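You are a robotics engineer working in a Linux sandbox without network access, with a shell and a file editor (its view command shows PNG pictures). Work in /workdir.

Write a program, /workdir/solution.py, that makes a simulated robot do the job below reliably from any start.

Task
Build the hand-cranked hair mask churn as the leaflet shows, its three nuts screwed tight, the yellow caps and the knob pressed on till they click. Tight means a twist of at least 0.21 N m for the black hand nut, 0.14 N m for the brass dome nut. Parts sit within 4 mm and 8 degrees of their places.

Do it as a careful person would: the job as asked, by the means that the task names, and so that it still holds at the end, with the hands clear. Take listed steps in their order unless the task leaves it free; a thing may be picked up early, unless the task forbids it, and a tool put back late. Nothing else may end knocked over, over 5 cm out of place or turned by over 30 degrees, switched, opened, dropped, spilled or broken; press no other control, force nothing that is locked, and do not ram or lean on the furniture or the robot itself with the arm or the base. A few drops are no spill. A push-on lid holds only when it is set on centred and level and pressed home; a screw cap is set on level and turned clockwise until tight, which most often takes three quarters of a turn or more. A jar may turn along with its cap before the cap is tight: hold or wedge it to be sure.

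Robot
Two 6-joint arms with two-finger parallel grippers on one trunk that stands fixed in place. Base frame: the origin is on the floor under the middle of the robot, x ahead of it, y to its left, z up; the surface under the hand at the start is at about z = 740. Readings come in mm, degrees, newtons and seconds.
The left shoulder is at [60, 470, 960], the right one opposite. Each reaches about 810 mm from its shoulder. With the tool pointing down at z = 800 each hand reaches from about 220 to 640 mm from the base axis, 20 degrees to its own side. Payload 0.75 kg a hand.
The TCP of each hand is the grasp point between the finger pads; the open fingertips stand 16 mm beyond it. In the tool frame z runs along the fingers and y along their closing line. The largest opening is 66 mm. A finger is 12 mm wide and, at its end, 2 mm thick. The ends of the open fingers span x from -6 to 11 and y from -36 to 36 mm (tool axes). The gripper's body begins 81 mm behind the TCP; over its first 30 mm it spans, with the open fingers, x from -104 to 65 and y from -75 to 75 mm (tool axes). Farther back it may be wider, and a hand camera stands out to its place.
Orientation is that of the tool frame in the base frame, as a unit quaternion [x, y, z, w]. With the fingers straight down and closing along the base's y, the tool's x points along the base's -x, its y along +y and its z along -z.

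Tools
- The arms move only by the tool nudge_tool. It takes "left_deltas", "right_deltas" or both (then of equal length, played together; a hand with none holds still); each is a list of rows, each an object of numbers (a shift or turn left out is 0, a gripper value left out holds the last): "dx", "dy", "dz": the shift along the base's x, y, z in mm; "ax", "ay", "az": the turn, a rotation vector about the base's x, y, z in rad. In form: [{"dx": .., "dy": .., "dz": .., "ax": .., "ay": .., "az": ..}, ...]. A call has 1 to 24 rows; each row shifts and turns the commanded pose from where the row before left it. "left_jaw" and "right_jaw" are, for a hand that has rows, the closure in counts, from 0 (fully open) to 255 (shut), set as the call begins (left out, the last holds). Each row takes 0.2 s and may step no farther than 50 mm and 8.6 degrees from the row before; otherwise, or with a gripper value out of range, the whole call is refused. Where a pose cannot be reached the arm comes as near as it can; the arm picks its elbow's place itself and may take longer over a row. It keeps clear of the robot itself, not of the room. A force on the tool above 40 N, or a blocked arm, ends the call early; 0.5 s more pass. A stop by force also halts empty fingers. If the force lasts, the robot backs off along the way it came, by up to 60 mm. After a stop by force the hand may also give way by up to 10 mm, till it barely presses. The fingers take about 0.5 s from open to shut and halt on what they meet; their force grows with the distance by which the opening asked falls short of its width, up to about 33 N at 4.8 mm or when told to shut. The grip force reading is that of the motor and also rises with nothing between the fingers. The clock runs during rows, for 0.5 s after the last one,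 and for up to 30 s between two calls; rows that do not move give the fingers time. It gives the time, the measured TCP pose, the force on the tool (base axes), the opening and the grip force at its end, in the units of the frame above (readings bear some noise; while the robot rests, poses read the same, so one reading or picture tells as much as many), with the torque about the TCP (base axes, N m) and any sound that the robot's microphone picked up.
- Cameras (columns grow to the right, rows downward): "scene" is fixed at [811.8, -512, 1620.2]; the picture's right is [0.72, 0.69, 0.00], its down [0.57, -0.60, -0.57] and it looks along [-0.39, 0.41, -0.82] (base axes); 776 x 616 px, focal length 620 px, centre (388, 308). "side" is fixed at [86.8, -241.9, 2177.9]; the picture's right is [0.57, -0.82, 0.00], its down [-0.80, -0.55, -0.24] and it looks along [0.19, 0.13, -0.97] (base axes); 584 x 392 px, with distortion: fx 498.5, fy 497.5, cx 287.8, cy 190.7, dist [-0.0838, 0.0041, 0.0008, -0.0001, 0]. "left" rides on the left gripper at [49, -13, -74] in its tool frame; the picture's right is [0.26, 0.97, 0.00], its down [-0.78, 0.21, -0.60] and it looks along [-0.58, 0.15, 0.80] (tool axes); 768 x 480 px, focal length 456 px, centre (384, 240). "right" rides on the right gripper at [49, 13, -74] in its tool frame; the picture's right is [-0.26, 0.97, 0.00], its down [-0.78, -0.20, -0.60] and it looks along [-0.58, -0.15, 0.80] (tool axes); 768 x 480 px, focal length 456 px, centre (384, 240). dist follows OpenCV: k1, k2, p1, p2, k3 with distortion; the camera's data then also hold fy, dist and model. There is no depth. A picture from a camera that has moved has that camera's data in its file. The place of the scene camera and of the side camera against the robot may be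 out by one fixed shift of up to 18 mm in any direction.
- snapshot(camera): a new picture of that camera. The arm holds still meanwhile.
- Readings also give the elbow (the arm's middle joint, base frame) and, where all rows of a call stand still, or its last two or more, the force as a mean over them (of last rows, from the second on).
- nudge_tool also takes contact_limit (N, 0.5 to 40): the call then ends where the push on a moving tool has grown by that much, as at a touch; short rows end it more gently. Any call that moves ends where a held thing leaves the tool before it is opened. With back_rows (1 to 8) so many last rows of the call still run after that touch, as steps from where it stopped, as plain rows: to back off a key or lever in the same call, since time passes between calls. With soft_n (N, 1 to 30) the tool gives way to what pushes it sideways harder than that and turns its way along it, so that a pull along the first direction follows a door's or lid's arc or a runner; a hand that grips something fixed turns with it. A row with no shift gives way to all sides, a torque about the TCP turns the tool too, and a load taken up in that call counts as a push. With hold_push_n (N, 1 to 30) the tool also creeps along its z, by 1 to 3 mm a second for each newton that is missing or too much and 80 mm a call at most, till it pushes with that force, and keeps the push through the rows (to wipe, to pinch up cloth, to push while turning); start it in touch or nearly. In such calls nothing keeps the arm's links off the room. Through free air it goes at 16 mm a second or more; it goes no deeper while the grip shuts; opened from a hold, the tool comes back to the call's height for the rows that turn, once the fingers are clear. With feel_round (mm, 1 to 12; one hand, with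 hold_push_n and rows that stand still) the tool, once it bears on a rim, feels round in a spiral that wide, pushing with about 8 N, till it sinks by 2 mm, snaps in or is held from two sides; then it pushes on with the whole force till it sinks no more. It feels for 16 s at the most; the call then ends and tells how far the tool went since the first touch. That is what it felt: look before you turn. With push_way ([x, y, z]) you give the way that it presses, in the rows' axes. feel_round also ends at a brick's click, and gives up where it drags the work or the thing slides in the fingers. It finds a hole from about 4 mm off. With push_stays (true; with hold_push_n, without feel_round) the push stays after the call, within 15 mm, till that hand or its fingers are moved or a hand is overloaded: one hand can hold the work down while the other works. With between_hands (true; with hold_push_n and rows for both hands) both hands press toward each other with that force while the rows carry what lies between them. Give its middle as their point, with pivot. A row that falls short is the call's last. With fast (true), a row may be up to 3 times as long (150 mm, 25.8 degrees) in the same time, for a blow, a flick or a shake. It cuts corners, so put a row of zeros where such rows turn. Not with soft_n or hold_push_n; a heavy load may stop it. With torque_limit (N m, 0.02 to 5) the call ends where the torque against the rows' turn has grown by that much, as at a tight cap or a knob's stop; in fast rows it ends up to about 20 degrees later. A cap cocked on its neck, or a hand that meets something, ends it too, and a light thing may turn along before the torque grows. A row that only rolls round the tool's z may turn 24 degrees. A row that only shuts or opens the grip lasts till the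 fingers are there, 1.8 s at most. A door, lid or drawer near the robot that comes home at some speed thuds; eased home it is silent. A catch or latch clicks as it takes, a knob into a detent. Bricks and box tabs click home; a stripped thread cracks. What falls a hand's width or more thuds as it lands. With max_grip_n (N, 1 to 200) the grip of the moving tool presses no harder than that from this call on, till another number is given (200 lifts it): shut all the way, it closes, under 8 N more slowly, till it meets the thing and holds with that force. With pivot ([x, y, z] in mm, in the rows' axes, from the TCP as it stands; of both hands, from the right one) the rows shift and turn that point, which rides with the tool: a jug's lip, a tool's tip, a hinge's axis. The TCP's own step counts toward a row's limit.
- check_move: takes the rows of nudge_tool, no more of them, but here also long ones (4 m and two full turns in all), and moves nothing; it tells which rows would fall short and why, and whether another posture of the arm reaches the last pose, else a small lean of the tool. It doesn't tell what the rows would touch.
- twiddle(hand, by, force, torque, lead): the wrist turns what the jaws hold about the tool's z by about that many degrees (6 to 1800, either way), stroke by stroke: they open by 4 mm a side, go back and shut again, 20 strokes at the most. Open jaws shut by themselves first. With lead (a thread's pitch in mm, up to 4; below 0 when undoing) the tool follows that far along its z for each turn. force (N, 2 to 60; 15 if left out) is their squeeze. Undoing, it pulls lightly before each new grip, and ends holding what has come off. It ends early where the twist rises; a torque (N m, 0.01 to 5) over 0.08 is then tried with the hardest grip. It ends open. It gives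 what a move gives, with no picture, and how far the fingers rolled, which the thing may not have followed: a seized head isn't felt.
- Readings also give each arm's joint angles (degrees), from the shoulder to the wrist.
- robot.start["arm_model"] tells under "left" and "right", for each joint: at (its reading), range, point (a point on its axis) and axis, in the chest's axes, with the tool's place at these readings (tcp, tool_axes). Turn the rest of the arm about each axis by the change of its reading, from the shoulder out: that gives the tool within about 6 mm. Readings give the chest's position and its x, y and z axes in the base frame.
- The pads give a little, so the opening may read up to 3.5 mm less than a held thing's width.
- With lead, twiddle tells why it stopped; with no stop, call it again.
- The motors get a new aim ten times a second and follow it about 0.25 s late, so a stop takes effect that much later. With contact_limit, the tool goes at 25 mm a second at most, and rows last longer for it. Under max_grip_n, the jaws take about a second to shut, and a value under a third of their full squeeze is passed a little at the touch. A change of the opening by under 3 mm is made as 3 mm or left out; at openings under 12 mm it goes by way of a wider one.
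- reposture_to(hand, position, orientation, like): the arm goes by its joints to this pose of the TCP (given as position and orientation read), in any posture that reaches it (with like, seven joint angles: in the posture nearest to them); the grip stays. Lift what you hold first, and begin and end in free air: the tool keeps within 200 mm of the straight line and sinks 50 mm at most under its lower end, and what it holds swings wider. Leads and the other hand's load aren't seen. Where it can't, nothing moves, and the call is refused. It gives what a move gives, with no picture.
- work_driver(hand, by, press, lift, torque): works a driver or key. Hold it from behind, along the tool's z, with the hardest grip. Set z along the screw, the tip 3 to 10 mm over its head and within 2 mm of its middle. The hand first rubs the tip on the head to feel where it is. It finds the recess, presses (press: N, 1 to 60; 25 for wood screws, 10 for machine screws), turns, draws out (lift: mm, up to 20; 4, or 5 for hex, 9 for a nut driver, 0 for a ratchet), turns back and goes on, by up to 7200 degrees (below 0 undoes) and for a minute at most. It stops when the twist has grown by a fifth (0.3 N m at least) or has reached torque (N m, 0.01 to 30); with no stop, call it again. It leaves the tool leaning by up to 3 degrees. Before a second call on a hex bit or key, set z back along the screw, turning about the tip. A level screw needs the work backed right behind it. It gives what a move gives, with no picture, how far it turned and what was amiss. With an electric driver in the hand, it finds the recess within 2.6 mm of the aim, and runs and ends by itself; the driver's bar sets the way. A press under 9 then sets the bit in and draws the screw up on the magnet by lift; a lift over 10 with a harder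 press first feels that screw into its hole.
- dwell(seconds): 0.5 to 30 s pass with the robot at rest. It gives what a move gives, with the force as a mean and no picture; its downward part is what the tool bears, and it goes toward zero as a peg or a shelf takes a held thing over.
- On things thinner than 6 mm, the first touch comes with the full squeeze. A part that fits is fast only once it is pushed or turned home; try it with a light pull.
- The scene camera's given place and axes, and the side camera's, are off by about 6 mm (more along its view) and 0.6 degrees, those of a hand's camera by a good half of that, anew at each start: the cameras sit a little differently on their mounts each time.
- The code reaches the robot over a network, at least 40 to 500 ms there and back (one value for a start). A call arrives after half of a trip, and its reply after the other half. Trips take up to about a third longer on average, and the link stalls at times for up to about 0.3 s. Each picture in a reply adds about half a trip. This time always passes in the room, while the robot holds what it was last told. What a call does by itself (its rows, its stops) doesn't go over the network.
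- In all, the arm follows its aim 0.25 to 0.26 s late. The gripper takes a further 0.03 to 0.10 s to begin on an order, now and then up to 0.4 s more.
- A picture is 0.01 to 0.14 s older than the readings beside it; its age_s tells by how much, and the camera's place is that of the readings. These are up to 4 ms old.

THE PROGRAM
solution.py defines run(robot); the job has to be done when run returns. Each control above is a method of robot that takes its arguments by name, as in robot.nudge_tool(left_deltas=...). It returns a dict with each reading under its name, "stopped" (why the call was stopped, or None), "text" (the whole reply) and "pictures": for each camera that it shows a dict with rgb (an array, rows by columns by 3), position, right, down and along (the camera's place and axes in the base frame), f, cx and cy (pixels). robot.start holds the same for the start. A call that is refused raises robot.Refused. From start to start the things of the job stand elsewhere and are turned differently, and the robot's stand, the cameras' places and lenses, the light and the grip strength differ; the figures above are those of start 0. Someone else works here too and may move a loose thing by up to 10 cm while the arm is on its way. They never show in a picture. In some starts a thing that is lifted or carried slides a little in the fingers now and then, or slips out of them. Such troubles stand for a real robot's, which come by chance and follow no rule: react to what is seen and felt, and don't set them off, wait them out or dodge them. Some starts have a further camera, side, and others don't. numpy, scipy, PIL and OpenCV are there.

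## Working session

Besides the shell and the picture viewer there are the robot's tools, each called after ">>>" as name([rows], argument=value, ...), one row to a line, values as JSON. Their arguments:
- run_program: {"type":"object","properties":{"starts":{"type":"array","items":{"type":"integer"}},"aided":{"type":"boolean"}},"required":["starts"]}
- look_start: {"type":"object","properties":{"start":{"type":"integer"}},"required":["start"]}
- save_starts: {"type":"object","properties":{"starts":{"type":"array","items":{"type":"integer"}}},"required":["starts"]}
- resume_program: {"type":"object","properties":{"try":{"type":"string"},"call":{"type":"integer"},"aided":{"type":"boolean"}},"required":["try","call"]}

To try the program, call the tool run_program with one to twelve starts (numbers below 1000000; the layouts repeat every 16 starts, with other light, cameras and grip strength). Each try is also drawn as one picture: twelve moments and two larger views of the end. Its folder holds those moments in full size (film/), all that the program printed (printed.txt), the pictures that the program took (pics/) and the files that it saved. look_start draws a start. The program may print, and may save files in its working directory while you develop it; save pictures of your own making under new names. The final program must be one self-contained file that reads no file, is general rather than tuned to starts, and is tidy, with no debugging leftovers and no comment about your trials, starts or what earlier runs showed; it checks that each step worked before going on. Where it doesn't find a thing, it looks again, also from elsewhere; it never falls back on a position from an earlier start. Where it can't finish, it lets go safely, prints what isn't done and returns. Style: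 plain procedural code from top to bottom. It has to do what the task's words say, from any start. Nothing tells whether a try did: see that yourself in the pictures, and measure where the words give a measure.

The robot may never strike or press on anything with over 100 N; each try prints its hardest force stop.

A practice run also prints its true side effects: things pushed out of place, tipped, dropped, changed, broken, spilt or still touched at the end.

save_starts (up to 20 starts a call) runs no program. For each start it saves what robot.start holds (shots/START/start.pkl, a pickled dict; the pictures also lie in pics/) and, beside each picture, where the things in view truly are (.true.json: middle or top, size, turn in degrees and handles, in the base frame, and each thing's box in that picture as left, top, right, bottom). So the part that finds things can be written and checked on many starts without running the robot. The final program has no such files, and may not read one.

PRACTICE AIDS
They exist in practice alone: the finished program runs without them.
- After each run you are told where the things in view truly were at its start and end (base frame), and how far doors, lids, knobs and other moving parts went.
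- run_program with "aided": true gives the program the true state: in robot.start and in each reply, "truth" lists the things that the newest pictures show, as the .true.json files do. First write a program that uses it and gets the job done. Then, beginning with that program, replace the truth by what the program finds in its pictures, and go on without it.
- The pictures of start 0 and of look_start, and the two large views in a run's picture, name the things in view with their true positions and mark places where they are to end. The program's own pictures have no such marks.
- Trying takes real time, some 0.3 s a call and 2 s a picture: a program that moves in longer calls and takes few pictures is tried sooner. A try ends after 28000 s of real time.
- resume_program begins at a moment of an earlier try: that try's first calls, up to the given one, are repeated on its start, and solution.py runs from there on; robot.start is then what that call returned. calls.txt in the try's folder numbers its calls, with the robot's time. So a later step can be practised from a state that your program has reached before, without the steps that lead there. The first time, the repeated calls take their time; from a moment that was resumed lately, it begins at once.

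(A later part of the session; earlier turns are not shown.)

```bash
cd /workdir; cat src/s7_planning.py
```

```text
# ---------------------------------------------------------------- planning

def block(low, high, step=11.):
    axes = [np.linspace(a, b, int((b - a) / step) + 2) for a, b in zip(low, high)]
    points = np.stack(np.meshgrid(*axes), -1).reshape(-1, 3)
    return points[((points == low) | (points == high)).any(1)]


def wireframe(corners, step):
    return np.vstack([np.linspace(a, b, int(norm(b - a) / step) + 2) for i, a in enumerate(corners) for b in corners[:i]])


def thinned(points, cell):
    return points[np.unique(np.round(points / cell), axis=0, return_index=True)[1]]


BODY = thinned(np.vstack([block([-24, -75, -115], [24, 75, -81]), block([-35, -35, -240], [35, 35, -81]),
                          block([-104, -28, -135], [-30, 28, -84]), block([24, -25, -98], [66, 25, -70])]), 8)
CLAW = np.vstack([FINGER, thinned(wireframe(FINGER, 2), 4), thinned(wireframe(KNUCKLE, 4), 8)])
MAP_CORNER, MAP_CELL = np.array([0., -800.]), 2.
MAP = np.stack(np.meshgrid(np.arange(450), np.arange(800), indexing='ij'), -1) * MAP_CELL + MAP_CORNER
# The ribs and pegs of the mat, on which parts are laid out.
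HOLDERS = kind('holders', 'mat', [solid(box(8, 58, u, 103), 0, 8) for u in (-90, 90)] +
               [solid(circle(4, u, v), 0, 30) for u, v in ((200, 28), (275, 28), (350, 48), (350, 113))])
# The front edge (x, z) of the shelf that carries the arms, and the balls round the hand (centre, radius) that have to clear it.
SHELF, GUARDS = (144, 834), np.array([[0, 38, -55, 81], [0, -38, -55, 81], [-144, 0, -110, 35], [0, 0, -118, 108]])
REACH = 588.
TILTS = np.r_[-170:-50:10, -50:90:5, 90:181:10]
PARK = {hand: pose(DOWN, [290, 400 * side, 1040]) for hand, side in SIDE.items()}
# Where a kind is gripped: x, y, height of the fingertips, how far they reach past its axis, width, step of the closing direction.
HOLDS = {'base': [(x, 0, z, 6, 8, 15) for x in (105, -105) for z in (40, 70, 95, 110.5)],
         'pot': [(0, y, 42, 10, 3, 15) for y in (52.5, -52.5)],
         'bar': [(x, 0, 22, 9, 6, 15) for x in (20, -20)],
         'paddle': [(0, 0, 62, 8, 12, 15)],
         'sleeve': [(0, 0, 58, 10, 20, 15)],
         'bridge': [(x, 0, z, 6, 50, 180) for z in (-2, 1) for x in (-5, -15, 5, 15)],
         'nut': [(0, 0, z, 5, 29, 15) for z in (4, 6)],
         'collar': [(0, 0, z, 3, 24, 15) for z in (1, 3)],
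         'bush': [(0, 0, z, 3, 28, 15) for z in (7, 9)],
         'gear': [(0, 0, z, 4, 47, 36) for z in (2, 4)],
         'cap': [(0, 0, z, 5, 18, 15) for z in (2, 4)],
         'big gear': [(0, 0, 16, 8, 24, 15)],
         'crank': [(0, 0, z, 4, 32, 15) for z in (1, 3)],
         'knob': [(0, 0, 12, 6, 22, 15)],
         'dome nut': [(0, 0, z, 6, 24, 15) for z in (3, 6)]}
failed_grips = []


def grasps(name, tilts):
    """The tool's poses in a part's frame at which it can be gripped, and a cost for each. A tilt above 0 lowers the camera."""
    found, costs = [], []
    for x, y, low, past, _, step in HOLDS[name]:
        yaws = np.arange(0, 360, step) + 90 * (name == 'gear')
        tilt, yaw = (a.ravel() * DEG for a in np.meshgrid(tilts, yaws))
        R = rot_y(-tilt) @ DOWN
        rise, tall = past * np.abs(np.cos(tilt)) + 5 * np.abs(np.sin(tilt)), KINDS[name]['height']
        centre = np.outer(np.where((np.abs(tilt) > 100 * DEG) & (tall < 20), tall - rise - 1.5, low + rise), UP) + [0, y, 0]
        found.append(pose(rot_z(yaw), [x, 0, 0]) @ pose(R, centre - R @ [3 * ('nut' not in name), 0, 15.5 - past]))
        costs.append(np.abs(tilt / DEG - 12) / 30 + .5 * (low > HOLDS[name][0][2]) + np.abs(x - HOLDS[name][0][0]) / 30 * (name == 'bridge'))
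    return np.vstack(found), np.concatenate(costs)


def opening(name):
    return min(max(HOLDS[name][0][4] + 12, 18), 59)


def cells(points):
    index = np.round((points[..., :2] - MAP_CORNER) / MAP_CELL).astype(int)
    return np.clip(index[..., 0], 0, MAP.shape[0] - 1), np.clip(index[..., 1], 0, MAP.shape[1] - 1)


def heights(parts):
    """A map of the heights of the table, the leaflet, the wall and some parts."""
    if 'mat' not in things:
        return np.full(MAP.shape[:2], MAT + 122, np.float32)
    x, y = np.moveaxis(MAP - things['mat']['T'][:2, 3], -1, 0)
    H = np.where((x > 260) | (x < -230), TABLE + 50, floor(MAP))
    H = np.where((x > 195) & (np.abs(y) < 270), TABLE + 30 + 1.3 * (x - 195), H)
    H = np.float32(np.where(y < -622, 2000, np.where(MAP[..., 0] < SHELF[0] + 30, SHELF[1] + 30, H)))
    shapes = []
    for part in (*parts, dict(HOLDERS, T=things['mat']['T'])):
        for s in part['solids'] * (part['name'] != 'mat'):
            rim = s['rod'] if 'rod' in s else [np.r_[p, z] for p in s['outline']['p'][::2] for z in (s['z0'], s['z1'])]
            points = apply(part['T'], np.array(rim))
            shapes.append((points[:, 2].max(), points, 'rod' in s or any(hole.get('r', 0) > 30 for hole in s['holes'])))
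    drawn = np.zeros_like(H)
    for top, points, hollow in sorted(shapes, key=lambda shape: shape[0]):
        hull = cv2.convexHull(np.int32((points[:, 1::-1] - MAP_CORNER[::-1]) / MAP_CELL * 16))
        if hollow:
            cv2.polylines(drawn, [hull], True, top, 1, shift=4)
        else:
            cv2.fillConvexPoly(drawn, hull, top, shift=4)
    return np.maximum(H, drawn)


def grown(H, margin):
    size = 2 * round(margin / MAP_CELL) + 1
    return cv2.dilate(H, cv2.getStructuringElement(cv2.MORPH_ELLIPSE, (size, size)))


def headroom(H, T, points):
    """For each pose, how far the lowest of some points that ride with it lies above a map of heights."""
    W = apply(T, points)
    return (W[..., 2] - H[cells(W)]).min(-1)


def strain(hand, T, reach=REACH):
    """How awkward tool poses are for an arm; infinite where it cannot take them."""
    q = joints_for(hand, T) / DEG
    wrist = norm(apply(inverse(arms[hand]['stand']) @ T, [0, 0, -HAND]) - SHOULDER[hand])
    clear = (norm(np.maximum(apply(T, GUARDS[:, :3])[..., ::2] - SHELF, 0)) > GUARDS[:, 3]).all(-1)
    able = (clear & (wrist < reach) & (wrist > 230) & (q[..., 1] < 67) & (q[..., 2] < 160) & (np.abs(q[..., 3]) < 115) &
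            (q[..., 4] > 14) & (q[..., 4] < 118) & (np.abs(q[..., 5]) < 162) & (T[..., 2, 2] < -.05))
    cost = ((np.maximum(wrist - 535, 0) / 35) ** 2 + (q[..., 3] / 70) ** 2 + (q[..., 5] / 110) ** 2 +
            (np.maximum(45 - q[..., 4], 0) / 20) ** 2)
    return np.where(able, cost, np.inf)


def grip_costs(hand, T, part, others, rise):
    """What it costs to grip a part among others with the tool at each of the poses T, and to go up from there by rise."""
    _, first, same = np.unique(np.round(T.reshape(-1, 16) @ np.sqrt(np.arange(16)), 5), return_index=True, return_inverse=True)
    T = T[first]
    cost = np.maximum(strain(hand, T), strain(hand, shifted(T, UP * rise), REACH + 8) - 1.5)
    for failed in failed_grips:
        cost += 3 * (norm(T[:, :3, 3] - failed[:3, 3]) < 25) * ((T[:, :3, :3] * failed[:3, :3]).sum((1, 2)) > 2.7)
    able = np.flatnonzero(np.isfinite(cost))
    fingers = np.vstack(finger_corners(CLAW, opening(part['name'])))
    around, every = heights(others), heights([*others, part])
    for H, points, least, penalty in ((grown(every, 2), fingers, 0, np.inf), (grown(every, 8), BODY, 5, np.inf),
                                      (grown(around, 5), fingers, -.1, 1.), (grown(around, 16), BODY, 14, .7)):
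        for batch in np.array_split(able, len(able) // 400 + 1):
            cost[batch] += np.where(headroom(H, T[batch], points) < least, penalty, 0)
        able = able[np.isfinite(cost[able])]
    return cost[same]


def apart(key):
    return [part for name, part in things.items() if name != key]


def turned(T, period):
    """The poses that look like T for a part with this period."""
    return T @ pose(rot_z(np.arange(0, 360, period or 15) * DEG), np.zeros(3))


def plan_grip(key, start, goals, rise, tilts=TILTS):
    """The cost, hand and grasp that best take a part from its pose start to one of some goals, and that goal."""
    part, best = things[key], (np.inf,)
    G, own = grasps(part['name'], tilts)
    for hand in SIDE:
        cost = own + grip_costs(hand, start @ G, dict(part, T=start), apart(key), 50)
        able = np.flatnonzero(np.isfinite(cost))
        if len(able):
            T = (goals[:, None] @ G[able]).reshape(-1, 4, 4)
            total = cost[able] + 1.5 * grip_costs(hand, T, dict(part, T=goals[0]), apart(key), rise).reshape(len(goals), -1)
            i, j = np.unravel_index(total.argmin(), total.shape)
            best = min(best, (total[i, j], hand, G[able[j]], goals[i]), key=lambda plan: plan[0])
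    return best


def outer_points(hand, width=0):
    """Points on the outside of a hand, opened at least to a width, and of what it holds, in the tool's frame."""
    arm = arms[hand]
    points = [BODY, *finger_corners(CLAW[::3], max(arm['width'], width))]
    if arm['held']:
        points.append(apply(arm['grip'], thinned(np.vstack([things[arm['held']]['skin'] * [1, k, 1] for k in (1, .6, .2)]), 4)))
    return np.vstack(points)


def ways(hand, start, end):
    """The ways between two poses, the shortest first: how far they rise at either end, and the poses that they pass between."""
    found = []
    for up, down in np.ndindex(7, 7):
        ends = [shifted(start, UP * up * 25), shifted(end, UP * down * 25)]
        top = max(T[2, 3] for T in ends)
        near = [shifted(T, 120 * unit((SHOULDER[hand] - T[:3, 3]) * [1, 1, 0]) + UP * (top - T[2, 3])) for T in ends]
        able = np.isfinite(strain(hand, np.array(ends + near), REACH + 9)) | [up == 0, down == 0, False, False]
        found += [(up + down + cost, up, down, [ends[0], *detour, ends[1]]) for cost, detour, usable in (
            (0, [], True), (4, near[:1], able[2]), (4, near[1:], able[3]), (5, [shifted(PARK[hand], [70, -200 * SIDE[hand], 0])], True),
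            (7, near, able[2] and able[3])) if usable and able[0] and able[1]]
    return [way[1:] for way in sorted(found, key=lambda way: way[0])]


def clearest_way(hand, T, points):
    """The shortest way to a pose on which some points of a hand keep well clear of everything, or else the clearest way."""
    tops, choice = heights(apart(arms[hand]['held'])), ways(hand, arms[hand]['T'], T)
    for margin in (14, 6, 0):
        H, best = grown(tops, margin), (0, None)
        for way in choice:
            q = joints_for(hand, np.array(way[2]))
            samples = np.vstack([np.linspace(a, b, int(np.abs(b - a).max() / (2.5 * DEG)) + 2) for a, b in zip(q, q[1:])])
            room = headroom(H, np.array([tool_at(hand, sample) for sample in samples]), points).min()
            if room > 16:
                return way
            best = max(best, (room, way), key=lambda found: found[0])
        if best[1]:
            return best[1]
    raise Trouble(f'the {hand} hand has no clear way')


def travel(hand, T, jaw=None):
    """Takes a hand, with what it holds, to a pose: straight up, across where that clears everything, and straight down."""
    held = arms[hand]['held']
    up, down, poses = clearest_way(hand, T, outer_points(hand, jaw or 0))
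    if up:
        go(hand, poses[0], pace=20)
    follow({hand: joints_for(hand, np.array(poses[1:]))}, pace=24 if held else 36, rest=1, jaw=None if held else jaw)
    if down:
        follow({hand: [joints_for(hand, poses[-1]), *straight(hand, poses[-1], T)]}, pace=20, rest=1)


def park(hand):
    if norm(arms[hand]['T'][:3, 3] - PARK[hand][:3, 3]) > 15:
        travel(hand, PARK[hand])


def other(hand):
    return 'left' if hand == 'right' else 'right'


def sighting(hand, point, yaw, distance, least):
    """The pose, leaning by least degrees or what the reach asks, from which a hand's camera sees a point from about a distance."""
    outwards = unit(np.r_[point[:2] - SHOULDER[hand][:2], 0])
    R = np.array([turn(np.cross(outwards, UP) * tilt * DEG) for tilt in range(least, 60, 5)]) @ rot_z(-SIDE[hand] * yaw * DEG) @ DOWN
    H = grown(heights(list(things.values())), 14)
    for more in (0, 30, 60):
        T = pose(R, point - R @ apply(MOUNT[hand], (distance + more) * unit(np.array([0, -.2, 1]))))
        able = np.flatnonzero((strain(hand, T) < 4) & (headroom(H, T, outer_points(hand, 66)) > 16))
        if len(able):
            return T[able[0]]
    return None


def in_sight(hand, T, points):
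    """Which of some points a hand's camera would see from each of the poses T, past the fingers, the held part and the churn."""
    arm = arms[hand]
    view = dict(T=arm['mount'], tool=np.eye(4), f=456, centre=np.array([384, 240]), image=np.zeros((480, 768)))
    mask_fingers(view, arm['width'] if arm['held'] else 66)
    near = [part for part in apart(arm['held']) if part.get('seat') is not None and norm(middle(part) - points[0]) < 160]
    framed = np.array([in_picture(view, project(view, local)) for local in apply(inverse(T), points)])
    shown = framed.copy()
    for tool, seen in zip(T, shown):
        for part in near + [dict(things[arm['held']], T=tool @ arm['grip'])] if arm['held'] else near:
            back = inverse(part['T'])
            seen &= ~hidden(part['solids'], apply(back, points), apply(back @ tool, arm['mount'][:3, 3]))
    return framed, shown


def vantage(hand, near, point, radius):
    """The pose, close to near and turned like it if that will do, from which a hand's camera best sees what lies round a point."""
    arm, H = arms[hand], grown(heights(apart(arms[hand]['held'])), 14)
    rays = unit(np.array([(u, v, 1) for u in (0, -.2, .2, -.4, .4) for v in (-.1, -.25)]))
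    distances = np.repeat(np.arange(110, 260, 20.) + radius, len(rays))
    rim = circle(radius)['p'][::3]
    points = np.vstack([point + np.c_[rim, np.ones(len(rim))], np.r_[point[:2], max(point[2] - 50, MAT)]])
    tipping, best = np.cross(unit(np.r_[point[:2] - SHOULDER[hand][:2], 0]), UP), (np.inf, 0, None)
    for turning, yaw, tip in sorted((np.hypot(yaw, 1.5 * tip), yaw, tip) for yaw in range(-90, 91, 30) for tip in range(-30, 31, 15)):
        R = turn(tipping * tip * DEG) @ rot_z(yaw * DEG) @ near[:3, :3]
        T = pose(R, point - apply(arm['mount'], np.tile(rays, (8, 1)) * distances[:, None]) @ R.T)
        able = np.flatnonzero((headroom(H, T, outer_points(hand, 66 * (not arm['held']))) > 16) & np.isfinite(strain(hand, T)))
        if len(able):
            framed, shown = in_sight(hand, T[able], points)
            shares = shown[:, :-1].mean(1)
            costs = (distances[able] + 250 * (1 - shares) - 70 * framed[:, -1] + 3 * (able % len(rays)) +
                     .5 * norm(T[able, :3, 3] - near[:3, 3]) + turning / 2 + 200 * (shares < .6))
            best = min(best, (costs.min(), shares[costs.argmin()], T[able[costs.argmin()]]), key=lambda found: found[0])
        if best[1] >= .6:
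            break
    if best[2] is None:
        raise Trouble(f'the {hand} hand has no place to look from')
    return best[2]


def close_views(hand, near, point, radius):
    """One view after another of what lies round a point: first from near, then from either side."""
    for spin in (0, -35, 35):
        travel(hand, vantage(hand, twist(np.r_[0, 0, 0, UP * spin * DEG], point) @ near, point, radius), jaw=66)
        yield look(hand)
```

```bash
cd /workdir; cat src/s8_handling.py
```

```text
# ---------------------------------------------------------------- looking round

# Points to look at, for the left hand and mirrored for the right, each with the tool's yaw in degrees.
SURVEY = ((330, 430, 15), (330, 270, 15), (330, 100, 15), (450, 20, -20), (500, 0, 100), (560, 120, 50), (570, 280, 15),
          (570, 440, 15), (440, 360, -50), (430, 230, 110))


def views_of(hand, sights, distance, least=0):
    views = []
    for point, yaw in sights:
        T = sighting(hand, point, yaw, distance, least)
        if T is not None:
            travel(hand, T, jaw=66)
            views.append(look(hand))
    return views


def table_sights(hand, yaw_by=0):
    return [(np.array([x, y * SIDE[hand], MAT]), yaw + yaw_by) for x, y, yaw in SURVEY]


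def survey():
    """Looks the table over with both hands, calibrates them and finds the parts."""
    views = []
    for hand in SIDE:
        park(hand)
    for hand in SIDE:
        own = views_of(hand, table_sights(hand), 320)
        park(hand)
        measure_mount(hand, own)
        for view in own:
            aim_view(view)
            mask_fingers(view, 66)
        measure_cast(hand, own)
        views += own
    things['mat'] = find_mat(views)
    for names in (('base', 'bridge'), ('pot', 'bar', 'big gear', 'sleeve'), ('knob', 'bush', 'cap', 'dome nut', 'nut', 'gear')):
        find_all(views, names)
        calibrate(views, [part for part in things.values() if lean(part['T']) < DEG], (6, 5, 4, 3, 2, 2, 1.5))
    find_all(views, ('crank', 'paddle', 'collar'))
    for hand, arm in arms.items():
        arm['T'] = tool_at(hand, arm['q'])
    for key in [name + ' 2' * k for name, part in KINDS.items() for k in range(part['count'])]:
        if key not in things:
            search(key, things['mat']['T'][:3, 3])
    things['base']['seat'] = np.eye(4)


def rounds_of_views(point):
    """Ever more views: first round a point, then of the whole table, then of the whole table from other sides."""
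    ring = [(point + [x, y, 0], yaw) for x, y, yaw in ((0, 0, 15), (-70, 0, 60), (0, 70, -30), (70, 0, 40), (0, -70, 0))]
    views = []
    for sights in ([ring, ring], map(table_sights, SIDE), [table_sights(hand, 35) for hand in SIDE]):
        for hand, own in zip(SIDE, sights):
            views += views_of(hand, [sight for sight in own if sight[0][1] * SIDE[hand] > -110], 290)
            park(hand)
        yield views


def search(key, near):
    """Finds a loose part anew; one that was placed on the churn and shows nowhere else is taken to be there still."""
    part = dict(KINDS[key.removesuffix(' 2')], fallen=True)
    for views in rounds_of_views(np.r_[near[:2], MAT]):
        found = find(views, part, apart(key))
        if found and found[0]['score'] > .42:
            things[key] = found[0]
            return
    if things.get(key, {}).get('placed'):
        things[key]['lost'] = False
        return
    raise Trouble(f'the {key} is nowhere to be seen')


def search_churn():
    """Finds the base anew, with all that is built on it."""
    T, loose = things['base']['T'], [part for key, part in things.items() if key not in built()]
    for views in rounds_of_views(T[:3, 3]):
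        for guess in find(views, KINDS['base'], loose, within=norm(GRID - T[:2, 3]) < 150):
            start = at(*guess['T'][:2, 3], MAT, heading(T) + wrap(heading(guess['T']) - heading(T), np.pi)) @ inverse(T)
            motion, share, _, _ = fit(best_views(views, middle(guess), 4), [things[key] for key in built()], T[:3, 3],
                                      [5, 5, .5, .002, .002, .05], loose, start, (12, *CLOSE))
            if share > .4:
                move_churn(motion)
                things['base']['lost'] = False
                return
    raise Trouble('the churn is nowhere to be seen')


# ---------------------------------------------------------------- handling

# How far the parts that are free to move in their seats may have shifted and turned there.
PLAY = {'bar': [1.5, 1.5, .1, .003, .003, .04], 'paddle': [1, 1, .1, .012, .012, .05], 'gear': [.7, .7, .1, .01, .01, .07],
        'cap': [.7, .7, .1, .01, .01, .01], 'big gear': [.4, .4, .1, .01, .01, .07], 'crank': [.6, .6, .4, .025, .025, .06],
        'knob': [1.5, 1.5, 1, .03, .03, .01]}
# The crank may have swung round far, and so may the bar about one of its pins.
SWINGS = {'crank': [at(0, 0, 0, a * DEG) for a in range(-36, 37, 6)],
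          'bar': [at(0, x * a * DEG, 0, a * DEG) for a in range(-16, 17, 4) for x in (-20, 20)]}


def built():
    return [key for key, part in things.items() if part.get('seat') is not None]


def seated(key, seat):
    """The pose of a part in the middle of a seat, turned as it is. The crank's arm weighs it down to one side."""
    place = things['base']['T'] @ seat
    sag = 0 if key != 'crank' else 3 if 'dome nut' in built() else 7
    droop = twist(np.array([0, 0, 0, 0, sag * DEG, 0]), np.array([12, 0, 0]))
    return place @ at(0, 0, 0, heading(inverse(place) @ things[key]['T'])) @ droop


def snap(key):
    things[key]['T'] = seated(key, things[key]['seat'])


def move_churn(motion):
    for key, part in things.items():
        if key in built() or part.get('placed'):
            things[key] = moved(part, motion)


def check_churn(view, again=False):
    """Fits the firm parts of the churn, as one, to a view; again means that a view from close by was fitted just before."""
    T = things['base']['T']
    if not again:
        move_churn(at(*T[:2, 3], MAT, heading(T)) @ inverse(T))
    firm = [key for key in built() if things[key]['name'] not in PLAY]
    tries = [([.5, .5, .5, .001, .001, .002], CLOSE[2:])] if again else [([1.5, 1.5, 1.2, .003, .003, .007], CLOSE),
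                                                                         ([7, 7, 1.2, .003, .003, .04], (30, 22, 16, 12, *CLOSE))]
    for spread, reaches in tries:
        motion, share, count, _ = fit([view], [things[key] for key in firm], view['tool'][:3, 3], spread,
                                      [part for key, part in things.items() if key not in firm], reaches=reaches)
        if count > 25 and share > .42:
            move_churn(motion)
            return True
    return False


def need_churn(view):
    if not check_churn(view):
        things['base']['lost'] = True
        raise Trouble('the churn is not where it was')


def check_part(views, key, spread, lifts=(0,), swings=()):
    """Fits one part to close views, also trying it higher up by lifts and moved by swings; tells whether it is about where it was."""
    part, others = things[key], apart(key)
    guesses = [part] + [glide(views, moved(part, at(0, 0, lift)), others, 2 * spread[0])[1] for lift in lifts]
    guesses += [dict(part, T=part['T'] @ swing) for swing in swings]
    fits = [refined(views, guess, others, spread, CLOSE) for guess in guesses]
    best = max(fits, key=lambda guess: guess['share'] + (.07 if swings else .03) * (guess is fits[0]))
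    if best['share'] > .35:
        things[key] = best
    return best['share'] > .35


def check_play(view, key):
    """Fits a built part to a view if it is free to move in its seat; tells whether it is there."""
    name = things[key]['name']
    if name == 'crank':
        snap(key)
    return name not in PLAY or check_part([view], key, PLAY[name], swings=SWINGS.get(name, ()))


def check_ends(key):
    """Looks from close by, and from several sides, which end of a cap-like part has the hole."""
    point, reversal = middle(things[key]), 0
    hand = 'left' if point[1] > 0 else 'right'
    park(other(hand))
    for yaw in (15, 75, -45, 135):
        for view in views_of(hand, [(point, yaw)] if abs(reversal) < .12 else [], 170):
            if check_part([view], key, [3, 3, .7, .05, .05, .05]):
                reversal += wrong_way_round([view], things[key], apart(key))
    things[key] = dict(turned_over(things[key]) if reversal > 0 else things[key], unsure=False)


def check_grip(view):
    """Fits the held part to a view of its hand; it may have slid down between the pads, swung or spun."""
    arm = arms[view['hand']]
    part, own, pads = things[arm['held']], [dict(view, T=arm['mount'])], np.array([3., 0, 10])
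    down, axis = -view['tool'][2, :3] * [1, 0, 1], arm['grip'][:3, 2]
    spins = (-.2, -.1, 0, .1, .2) if part['period'] else (0,)
    slips = [(slide, 0, 0) for slide in np.arange(-3, min(25, part['height']), 3)]
    slips += [(slide, swing, spin) for slide in (-2, 3) for swing in np.linspace(-.3, .3, 7) for spin in spins]
    motion, share, count, _ = fit(own, [dict(part, T=arm['grip'])], pads, [1.5, .5, 1.2, .01, .02, .03], reaches=CLOSE[1:])
    best = share * count / (count + 10), motion @ arm['grip']
    for slide, swing, spin in slips:
        grip = twist(np.r_[slide * down, spin * axis + [0, swing, 0]], pads) @ arm['grip']
        motion, share, count, _ = fit(own, [dict(part, T=grip)], pads, [3, .5, 2.5, .01, .05, .06], reaches=(18, 13, *CLOSE))
        best = max(best, (share * count / (count + 10) - .045 - .004 * abs(slide), motion @ grip), key=lambda guess: guess[0])
    motion, share, _, _ = fit(own, [dict(part, T=best[1])], pads, [1, .5, 1, .01, .015, .02], reaches=CLOSE[2:])
    if share > .4:
        arm['grip'] = motion @ best[1]
    part['T'] = view['tool'] @ arm['grip']
    return share > .4


def close_in(hand, T, width):
    """Brings the fingers, opened to a width, down round what is to be gripped with the tool at T."""
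    if norm((T - arms[hand]['T'])[:3, 3]) > 12:
        travel(hand, shifted(T, UP * 22), jaw=width)
    line_up(hand, shifted(T, UP * 9), -UP, np.zeros(3), 1.8, 1)
    nudge(hand, UP * (T[2, 3] - arms[hand]['T'][2, 3]), pace=4)


def pick(key, hand, grasp):
    arm, part = arms[hand], things[key]
    park(other(hand))
    failed_grips.append(part['T'] @ grasp)
    travel(hand, vantage(hand, part['T'] @ grasp, middle(part), part['size']), jaw=66)
    give = .01 + .04 * (lean(part['T']) > DEG)
    view = look(hand)
    part['lost'] = True
    if not check_part([view], key, [3, 3, .7, give, give, .05]):
        raise Trouble(f'the {key} is not where it was')
    if wrong_way_round([view], things[key], apart(key)) > .08:
        things[key] = dict(turned_over(things[key]), lost=False)
        raise Trouble(f'the {key} lies the other way round')
    close_in(hand, things[key]['T'] @ grasp, opening(part['name']))
    set_jaw(hand, 0, max_grip_n=200)
    if abs(arm['width'] + 1 - HOLDS[part['name']][0][4]) > 3.2:
        raise Trouble(f'the {key} is not between the fingers')
    grip = inverse(arm['T']) @ things[key]['T']
    arm.update(held=key, grip=shifted(grip, [0, -apply(grip, grasp[:3, 3])[1], 0]))
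    things[key].update(lost=False, home=things[key]['T'])
    failed_grips.pop()
    nudge(hand, UP * 40, pace=8)


def approach(goal):
    """The side from which a part comes to a goal: along its own axis if that is upright, else from above."""
    return goal[:3, 2] if lean(goal) < 20 * DEG else UP


def height(hand, goal):
    """How far the held part is above a goal."""
    return (held_pose(hand) - goal)[:3, 3] @ approach(goal)


def fitting_points(part):
    """The points of a part that have to meet their goal."""
    return np.array([(-105, 0, 0), (105, 0, 0)] if part['name'] == 'bridge' else [(0, 0, 0)])


def aside(hand, goal):
    points = fitting_points(things[arms[hand]['held']])
    return norm(np.cross(apply(held_pose(hand), points) - apply(goal, points), approach(goal))).max()


def lower(hand, goal, level):
    """Lowers the held part to a level above its goal, step by step while it follows; tells whether it got there."""
    start = arms[hand]['T']
    top = aimed = height(hand, goal)
    while (before := height(hand, goal)) > level + 1.5 and aside(hand, goal) < 6:
        aimed = min(aimed - 2.5, max(level, before - 10))
        go(hand, shifted(start, approach(goal) * (aimed - top)), pace=3.5, rest=1, touching=True)
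        if height(hand, goal) > max(aimed + (5 if arms[hand]['force'][2] > 4 else 9), before - 1.5):
            break
    return height(hand, goal) < level + 2.5 and aside(hand, goal) < 6


def hover(hand, goal, level):
    """Lines the held part up at a level above its goal."""
    grip = arms[hand]['grip']
    points = apply(grip, fitting_points(things[arms[hand]['held']]))
    line_up(hand, shifted(goal, level * approach(goal)) @ inverse(grip), -approach(goal), points, .9, 2)


def let_go(hand):
    """Eases the push off and opens the fingers a little."""
    arm = arms[hand]
    nudge(hand, np.zeros(3))
    for _ in range(5):
        if arm['force'][2] > 6:
            send({hand: [row([0, 0, (arm['force'][2] - 3) / 2.2])]})
    key, arm['held'] = arm['held'], None
    things[key]['T'] = held_pose(hand)
    set_jaw(hand, opening(things[key]['name']))


def free_spots(part, R, hands):
    """The pose, turned by R, in which a part is best set down, handy for some hands and with room round it; none if there is no room."""
    H = heights([other for other in things.values() if other is not part])
    level = (H == floor(MAP)) & on_table(MAP)
    room = np.maximum(*(cv2.distanceTransform(np.uint8(level & (H == z)), cv2.DIST_L2, 3) for z in (MAT, TABLE))) * MAP_CELL
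    roomy = room > norm((part['skin'] - part['middle']) @ R[:2].T).max() + 5
    if part['name'] == 'bridge' or not roomy.any():
        return []
    around = cv2.distanceTransform(np.uint8(H <= MAT + 1), cv2.DIST_L2, 3) * MAP_CELL
    remote = np.max([norm(MAP - SHOULDER[hand][:2]) for hand in hands], 0)
    cost = (np.maximum(np.abs(remote - 420), 40) + np.maximum(310 - MAP[..., 0], 0) - 1.5 * np.minimum(around, 45) +
            .05 * norm(MAP - middle(part)[:2]) + (H == TABLE) * (15 if R[2, 2] > .5 else 150))
    return [settled(part, R, MAP[roomy][cost[roomy].argmin()])['T']]


def set_down(hand, goal):
    """Stands the held part on the table."""
    key = arms[hand]['held']
    travel(hand, shifted(goal, 25 * UP) @ inverse(arms[hand]['grip']))
    check_grip(look(hand))
    hover(hand, goal, 9)
    lower(hand, goal, -1)
    let_go(hand)
    things[key] = settled(things[key], goal[:3, :3], middle(things[key]))


def plan_topple(key):
    """The cost, hand and grasp that best take a part that leans on its edge by its faces, and a pose from which it falls flat."""
    part, best = things[key], (np.inf, None, None, None)
    slope = rot_z(np.arctan2(*part['T'][2, 1::-1]))
    rise = part['skin'] @ slope[:, 0]
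    R = slope @ rot_z(np.repeat(np.arange(-45, 46, 15), 2) * DEG) @ rot_y(-90 * DEG) @ rot_z(np.tile([90, -90], 7) * DEG)
    G = pose(R, part['skin'][rise > rise.max() - 2].mean(0) - (8 + np.ptp(rise) / 8) * slope[:, 0] - R @ [3, 0, 15])
    tipped = part['T'][:3, :3] @ slope @ rot_y(lean(part['T']) - 45 * DEG) @ slope.T
    H, points = grown(heights(apart(key)), 4), np.vstack([BODY, *finger_corners(CLAW, 30)])
    for hand in SIDE:
        spots = [spot for yaw in range(0, 360, 45) for spot in free_spots(part, rot_z(yaw * DEG) @ tipped, [hand])]
        spots = spots or [settled(part, tipped, middle(part))['T']]
        poses = np.array([part['T'], *(shifted(spot, 10 * UP) for spot in spots)])
        T = np.array([poses[:, None] @ G @ at(0, 0, -back) for back in (0, 45)])
        costs = np.where(headroom(H, T, points) > 0, strain(hand, T), np.inf).max(0)
        for goal, total in zip(poses[1:], costs[0] + costs[1:]):
            best = min(best, (total.min(), hand, G[total.argmin()], goal), key=lambda plan: plan[0])
    return best


def topple(key):
    """Lays a part that leans on its edge flat."""
    cost, hand, grasp, goal = plan_topple(key)
    if cost < np.inf:
        T = things[key]['T'] @ grasp
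        park(other(hand))
        travel(hand, T @ at(0, 0, -45), jaw=30)
        things[key]['lost'] = True
        go(hand, T, pace=8, rest=1)
        set_jaw(hand, 0, max_grip_n=200)
        arms[hand].update(held=key, grip=inverse(grasp))
        nudge(hand, UP * 40, pace=8)
        travel(hand, shifted(goal, 20 * UP) @ grasp)
        go(hand, goal @ grasp, pace=8, rest=1)
        arms[hand]['held'], things[key]['T'] = None, goal
        set_jaw(hand, 30)
        go(hand, goal @ grasp @ at(0, 0, -45), pace=8)


def halts(part, T):
    """The poses in which a part that lies at T may be laid down on its way: upright, or on its side if it is not upright yet.

    The bridge can only be turned round on its ribs.
    """
    if part['name'] == 'bridge':
        return [turned(T, 180)[1:]]
    ways = [rot_z(yaw * DEG) for yaw in range(0, part['period'] or 90, 90)]
    if lean(T) > 40 * DEG and 90 in part['rests']:
        ways += [rot_z(yaw * DEG) @ rot_y(90 * DEG) @ rot_z(45 * DEG) for yaw in range(0, 360, 90)]
    return [turned(spot, part['period'])
            for hands in (SIDE, ['left' if T[1, 3] > 0 else 'right']) for R in ways for spot in free_spots(part, R, hands)]


def plan_fetch(key, start, goals, rise, tilts, most=2):
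    """The cheapest way to take a part from start to one of some goals, with at most so many halts: its cost and its legs."""
    direct = plan_grip(key, start, goals, rise, tilts)
    best = direct[0], [direct]
    if most and direct[0] > 6:
        firsts = sorted((plan_grip(key, start, halt, 30) for halt in halts(things[key], start)), key=lambda leg: leg[0])
        for further in range(most):
            for first in firsts:
                if first[0] + 4 + 12 * further < best[0]:
                    cost, legs = plan_fetch(key, first[3], goals, rise, tilts, further)
                    best = min(best, (first[0] + 3 + cost, [first, *legs]), key=lambda plan: plan[0])
    return best
```

```bash
cd /workdir; cat src/s9_building.py src/sb_main.py
```

```text
# ---------------------------------------------------------------- moving the churn within reach

STUD_TOPS, AXLE_TOP = [(-105, 0, 120), (105, 0, 120)], (-45, 0, 171)


def stretch(T, points, hands):
    """For poses of the base, the longest way from the nearest shoulder to the wrist of an upright hand over one of some points."""
    wrists = apply(T, np.array(points) + [0, 0, HAND + 20])
    return np.min([norm(wrists - SHOULDER[hand]) for hand in hands], 0).max(-1)


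def between(A, B, share):
    return twist(share * untwist(B @ inverse(A), A[:3, 3]), A[:3, 3]) @ A


def base_site(points, hands):
    """The pose to which the base can be slid, clear of the loose parts, that brings some of its points best within reach."""
    T = things['base']['T']
    H = grown(heights([part for key, part in things.items() if key not in built()]), 6)
    if 'bridge' not in built():
        H = np.maximum(H, heights([dict(things['bridge'], solids=[solid(box(130, 82), 0, 8)])]))
    blocked = ((H > MAT + 1) | (floor(MAP) < MAT)) & (np.abs((MAP - T[:2, 3]) @ T[:2, :2]) > [127, 67]).any(-1)
    sole = thinned(block([-125, -65, 0], [125, 65, 0], 9), 1)
    askew = wrap(heading(T) - heading(things['mat']['T']), np.pi)
    turns = [0, -askew / 2, -askew, -askew - 10 * DEG, -askew + 10 * DEG]
    moves = np.stack(np.meshgrid(np.arange(-120, 41, 4.), np.arange(-300, 301, 4.), turns), -1).reshape(-1, 3)

    def along(moves, t):
        return pose(rot_z(heading(T) + t * moves[:, 2]), T[:3, 3] + t * moves * [1, 1, 0])

    ends = along(moves, 1)
    far = np.max([np.minimum(*(stretch(ends, [top], [hand]) for top in STUD_TOPS)) for hand in SIDE], 0)
    cost = np.maximum(stretch(ends, points, hands), 562) + .2 * np.maximum(far - 650, 0)
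    moves = moves[np.argsort(cost + .03 * norm(moves[:, :2]) + 40 * np.abs(askew + moves[:, 2]))]
    for batch in np.array_split(moves, len(moves) // 500):
        for t in np.linspace(1, 0, 12, endpoint=False):
            batch = batch[~blocked[cells(apply(along(batch, t), sole))].any(1)]
        if len(batch):
            return along(batch, 1)[0]
    return T


def plan_slide(goal):
    """What it costs to slide the base to a goal, and for each hand the part and the grasp: a stud, or the nut on it."""
    start, total, grips = things['base']['T'], 0, {}
    for hand, side in SIDE.items():
        stud = max(apply(start, STUD_TOPS), key=lambda point: side * point[1])
        key = next((key for key in ('nut', 'nut 2') if key in built() and norm(middle(things[key]) - stud) < 20), 'base')
        G, own = grasps(things[key]['name'], np.arange(-10, 51, 5))
        T = things[key]['T'] @ G
        cost = own + np.where(norm(T[:, :2, 3] - stud[:2]) < 30, 0, np.inf) + grip_costs(hand, T, things[key], apart(key), 40)
        move_churn(goal @ inverse(start))
        cost += grip_costs(hand, things[key]['T'] @ G, things[key], apart(key), 40)
        move_churn(start @ inverse(goal))
        total += cost.min() / 4
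        grips[hand] = key, G[cost.argmin()]
    return total, grips


def carry_base(stages):
    """Lifts the base, which both hands hold, off the mat, takes it through stages of motions, and sets it down."""
    tools, lag = {hand: arms[hand]['T'] for hand in SIDE}, dict(left=7 * UP, right=7 * UP)
    for motions in stages:
        for _ in range(3):
            aims = {hand: shifted(motions @ tools[hand], 13 * UP) for hand in SIDE}
            through = follow({hand: joints_for(hand, shifted(aims[hand], lag[hand])) for hand in SIDE}, rest=2, touching=True, may_stop=True)
            miss = {hand: (aims[hand][-1] - arms[hand]['T'])[:3, 3] for hand in SIDE}
            if not through or max(map(norm, miss.values())) < 3:
                break
            motions, lag = motions[-1:], {hand: lag[hand] + .7 * miss[hand] for hand in SIDE}
    ends = {hand: shifted(arms[hand]['T'], UP * (tools[hand] - arms[hand]['T'])[2, 3]) for hand in SIDE}
    follow({hand: [joints_for(hand, ends[hand])] for hand in SIDE}, pace=3, rest=1, may_stop=True)
    return tools


def slide_base(goal):
    """Moves the base to a goal with both hands."""
    cost, grips = plan_slide(goal)
    if cost == np.inf:
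        raise Trouble('the base cannot be gripped')
    park('right')
    for hand, (key, grasp) in grips.items():
        T = things[key]['T'] @ grasp
        travel(hand, vantage(hand, T, T[:3, 3], 20), jaw=66)
        need_churn(look(hand))
        close_in(hand, things[key]['T'] @ grasp, opening(things[key]['name']))
    send({hand: [row([0])] for hand in SIDE}, jaw=0, max_grip_n=200)
    if any(abs(arms[hand]['width'] + 1 - HOLDS[things[key]['name']][0][4]) > 3.2 for hand, (key, _) in grips.items()):
        raise Trouble('the base is not between the fingers')
    start = things['base']['T']
    count = int(norm(apply(goal, STUD_TOPS) - apply(start, STUD_TOPS)).max() / 6) + 2
    motions = np.array([between(start, goal, k / count) @ inverse(start) for k in range(count + 1)])
    tools = carry_base([motions[:1], motions[1:]])
    was, now = (np.array([T[:3, 3] * [1, 1, 0] for T in poses]) for poses in (tools.values(), [arms[hand]['T'] for hand in SIDE]))
    angle = np.arctan2(*(now[0] - now[1])[1::-1]) - np.arctan2(*(was[0] - was[1])[1::-1])
    move_churn(twist(np.r_[(now - was).mean(0), UP * angle], was.mean(0)))
    for hand, (key, _) in grips.items():
        set_jaw(hand, opening(things[key]['name']) + 6)
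    for hand in SIDE:
        T = arms[hand]['T']
        travel(hand, vantage(hand, T, T[:3, 3], 20), jaw=66)
        check_churn(look(hand))
# ---------------------------------------------------------------- the job

ATTEMPTS = 6


def persist(action, *arguments):
    """Tries an action again, after putting things right, when it does not work out."""
    for attempt in range(ATTEMPTS):
        try:
            if attempt:
                recover()
            return action(*arguments)
        except Exception as trouble:
            print(f'Trouble: {trouble}.')
            reason = trouble
    raise reason


def run(robot):
    global link
    link = robot
    start_arms()
    left = list(STEPS)
    try:
        persist(survey)
        persist(centre_base)
        while left:
            persist(install, *left[0])
            del left[0]
    except Exception as trouble:
        print(f'Giving up, since {trouble}. Not built on: {", ".join(step[0] for step in left)}.')
    for _ in range(3):
        try:
            free_hands()
            break
        except Exception as trouble:
            print(f'Trouble: {trouble}.')
    if not left:
        print('The churn is built.')
```

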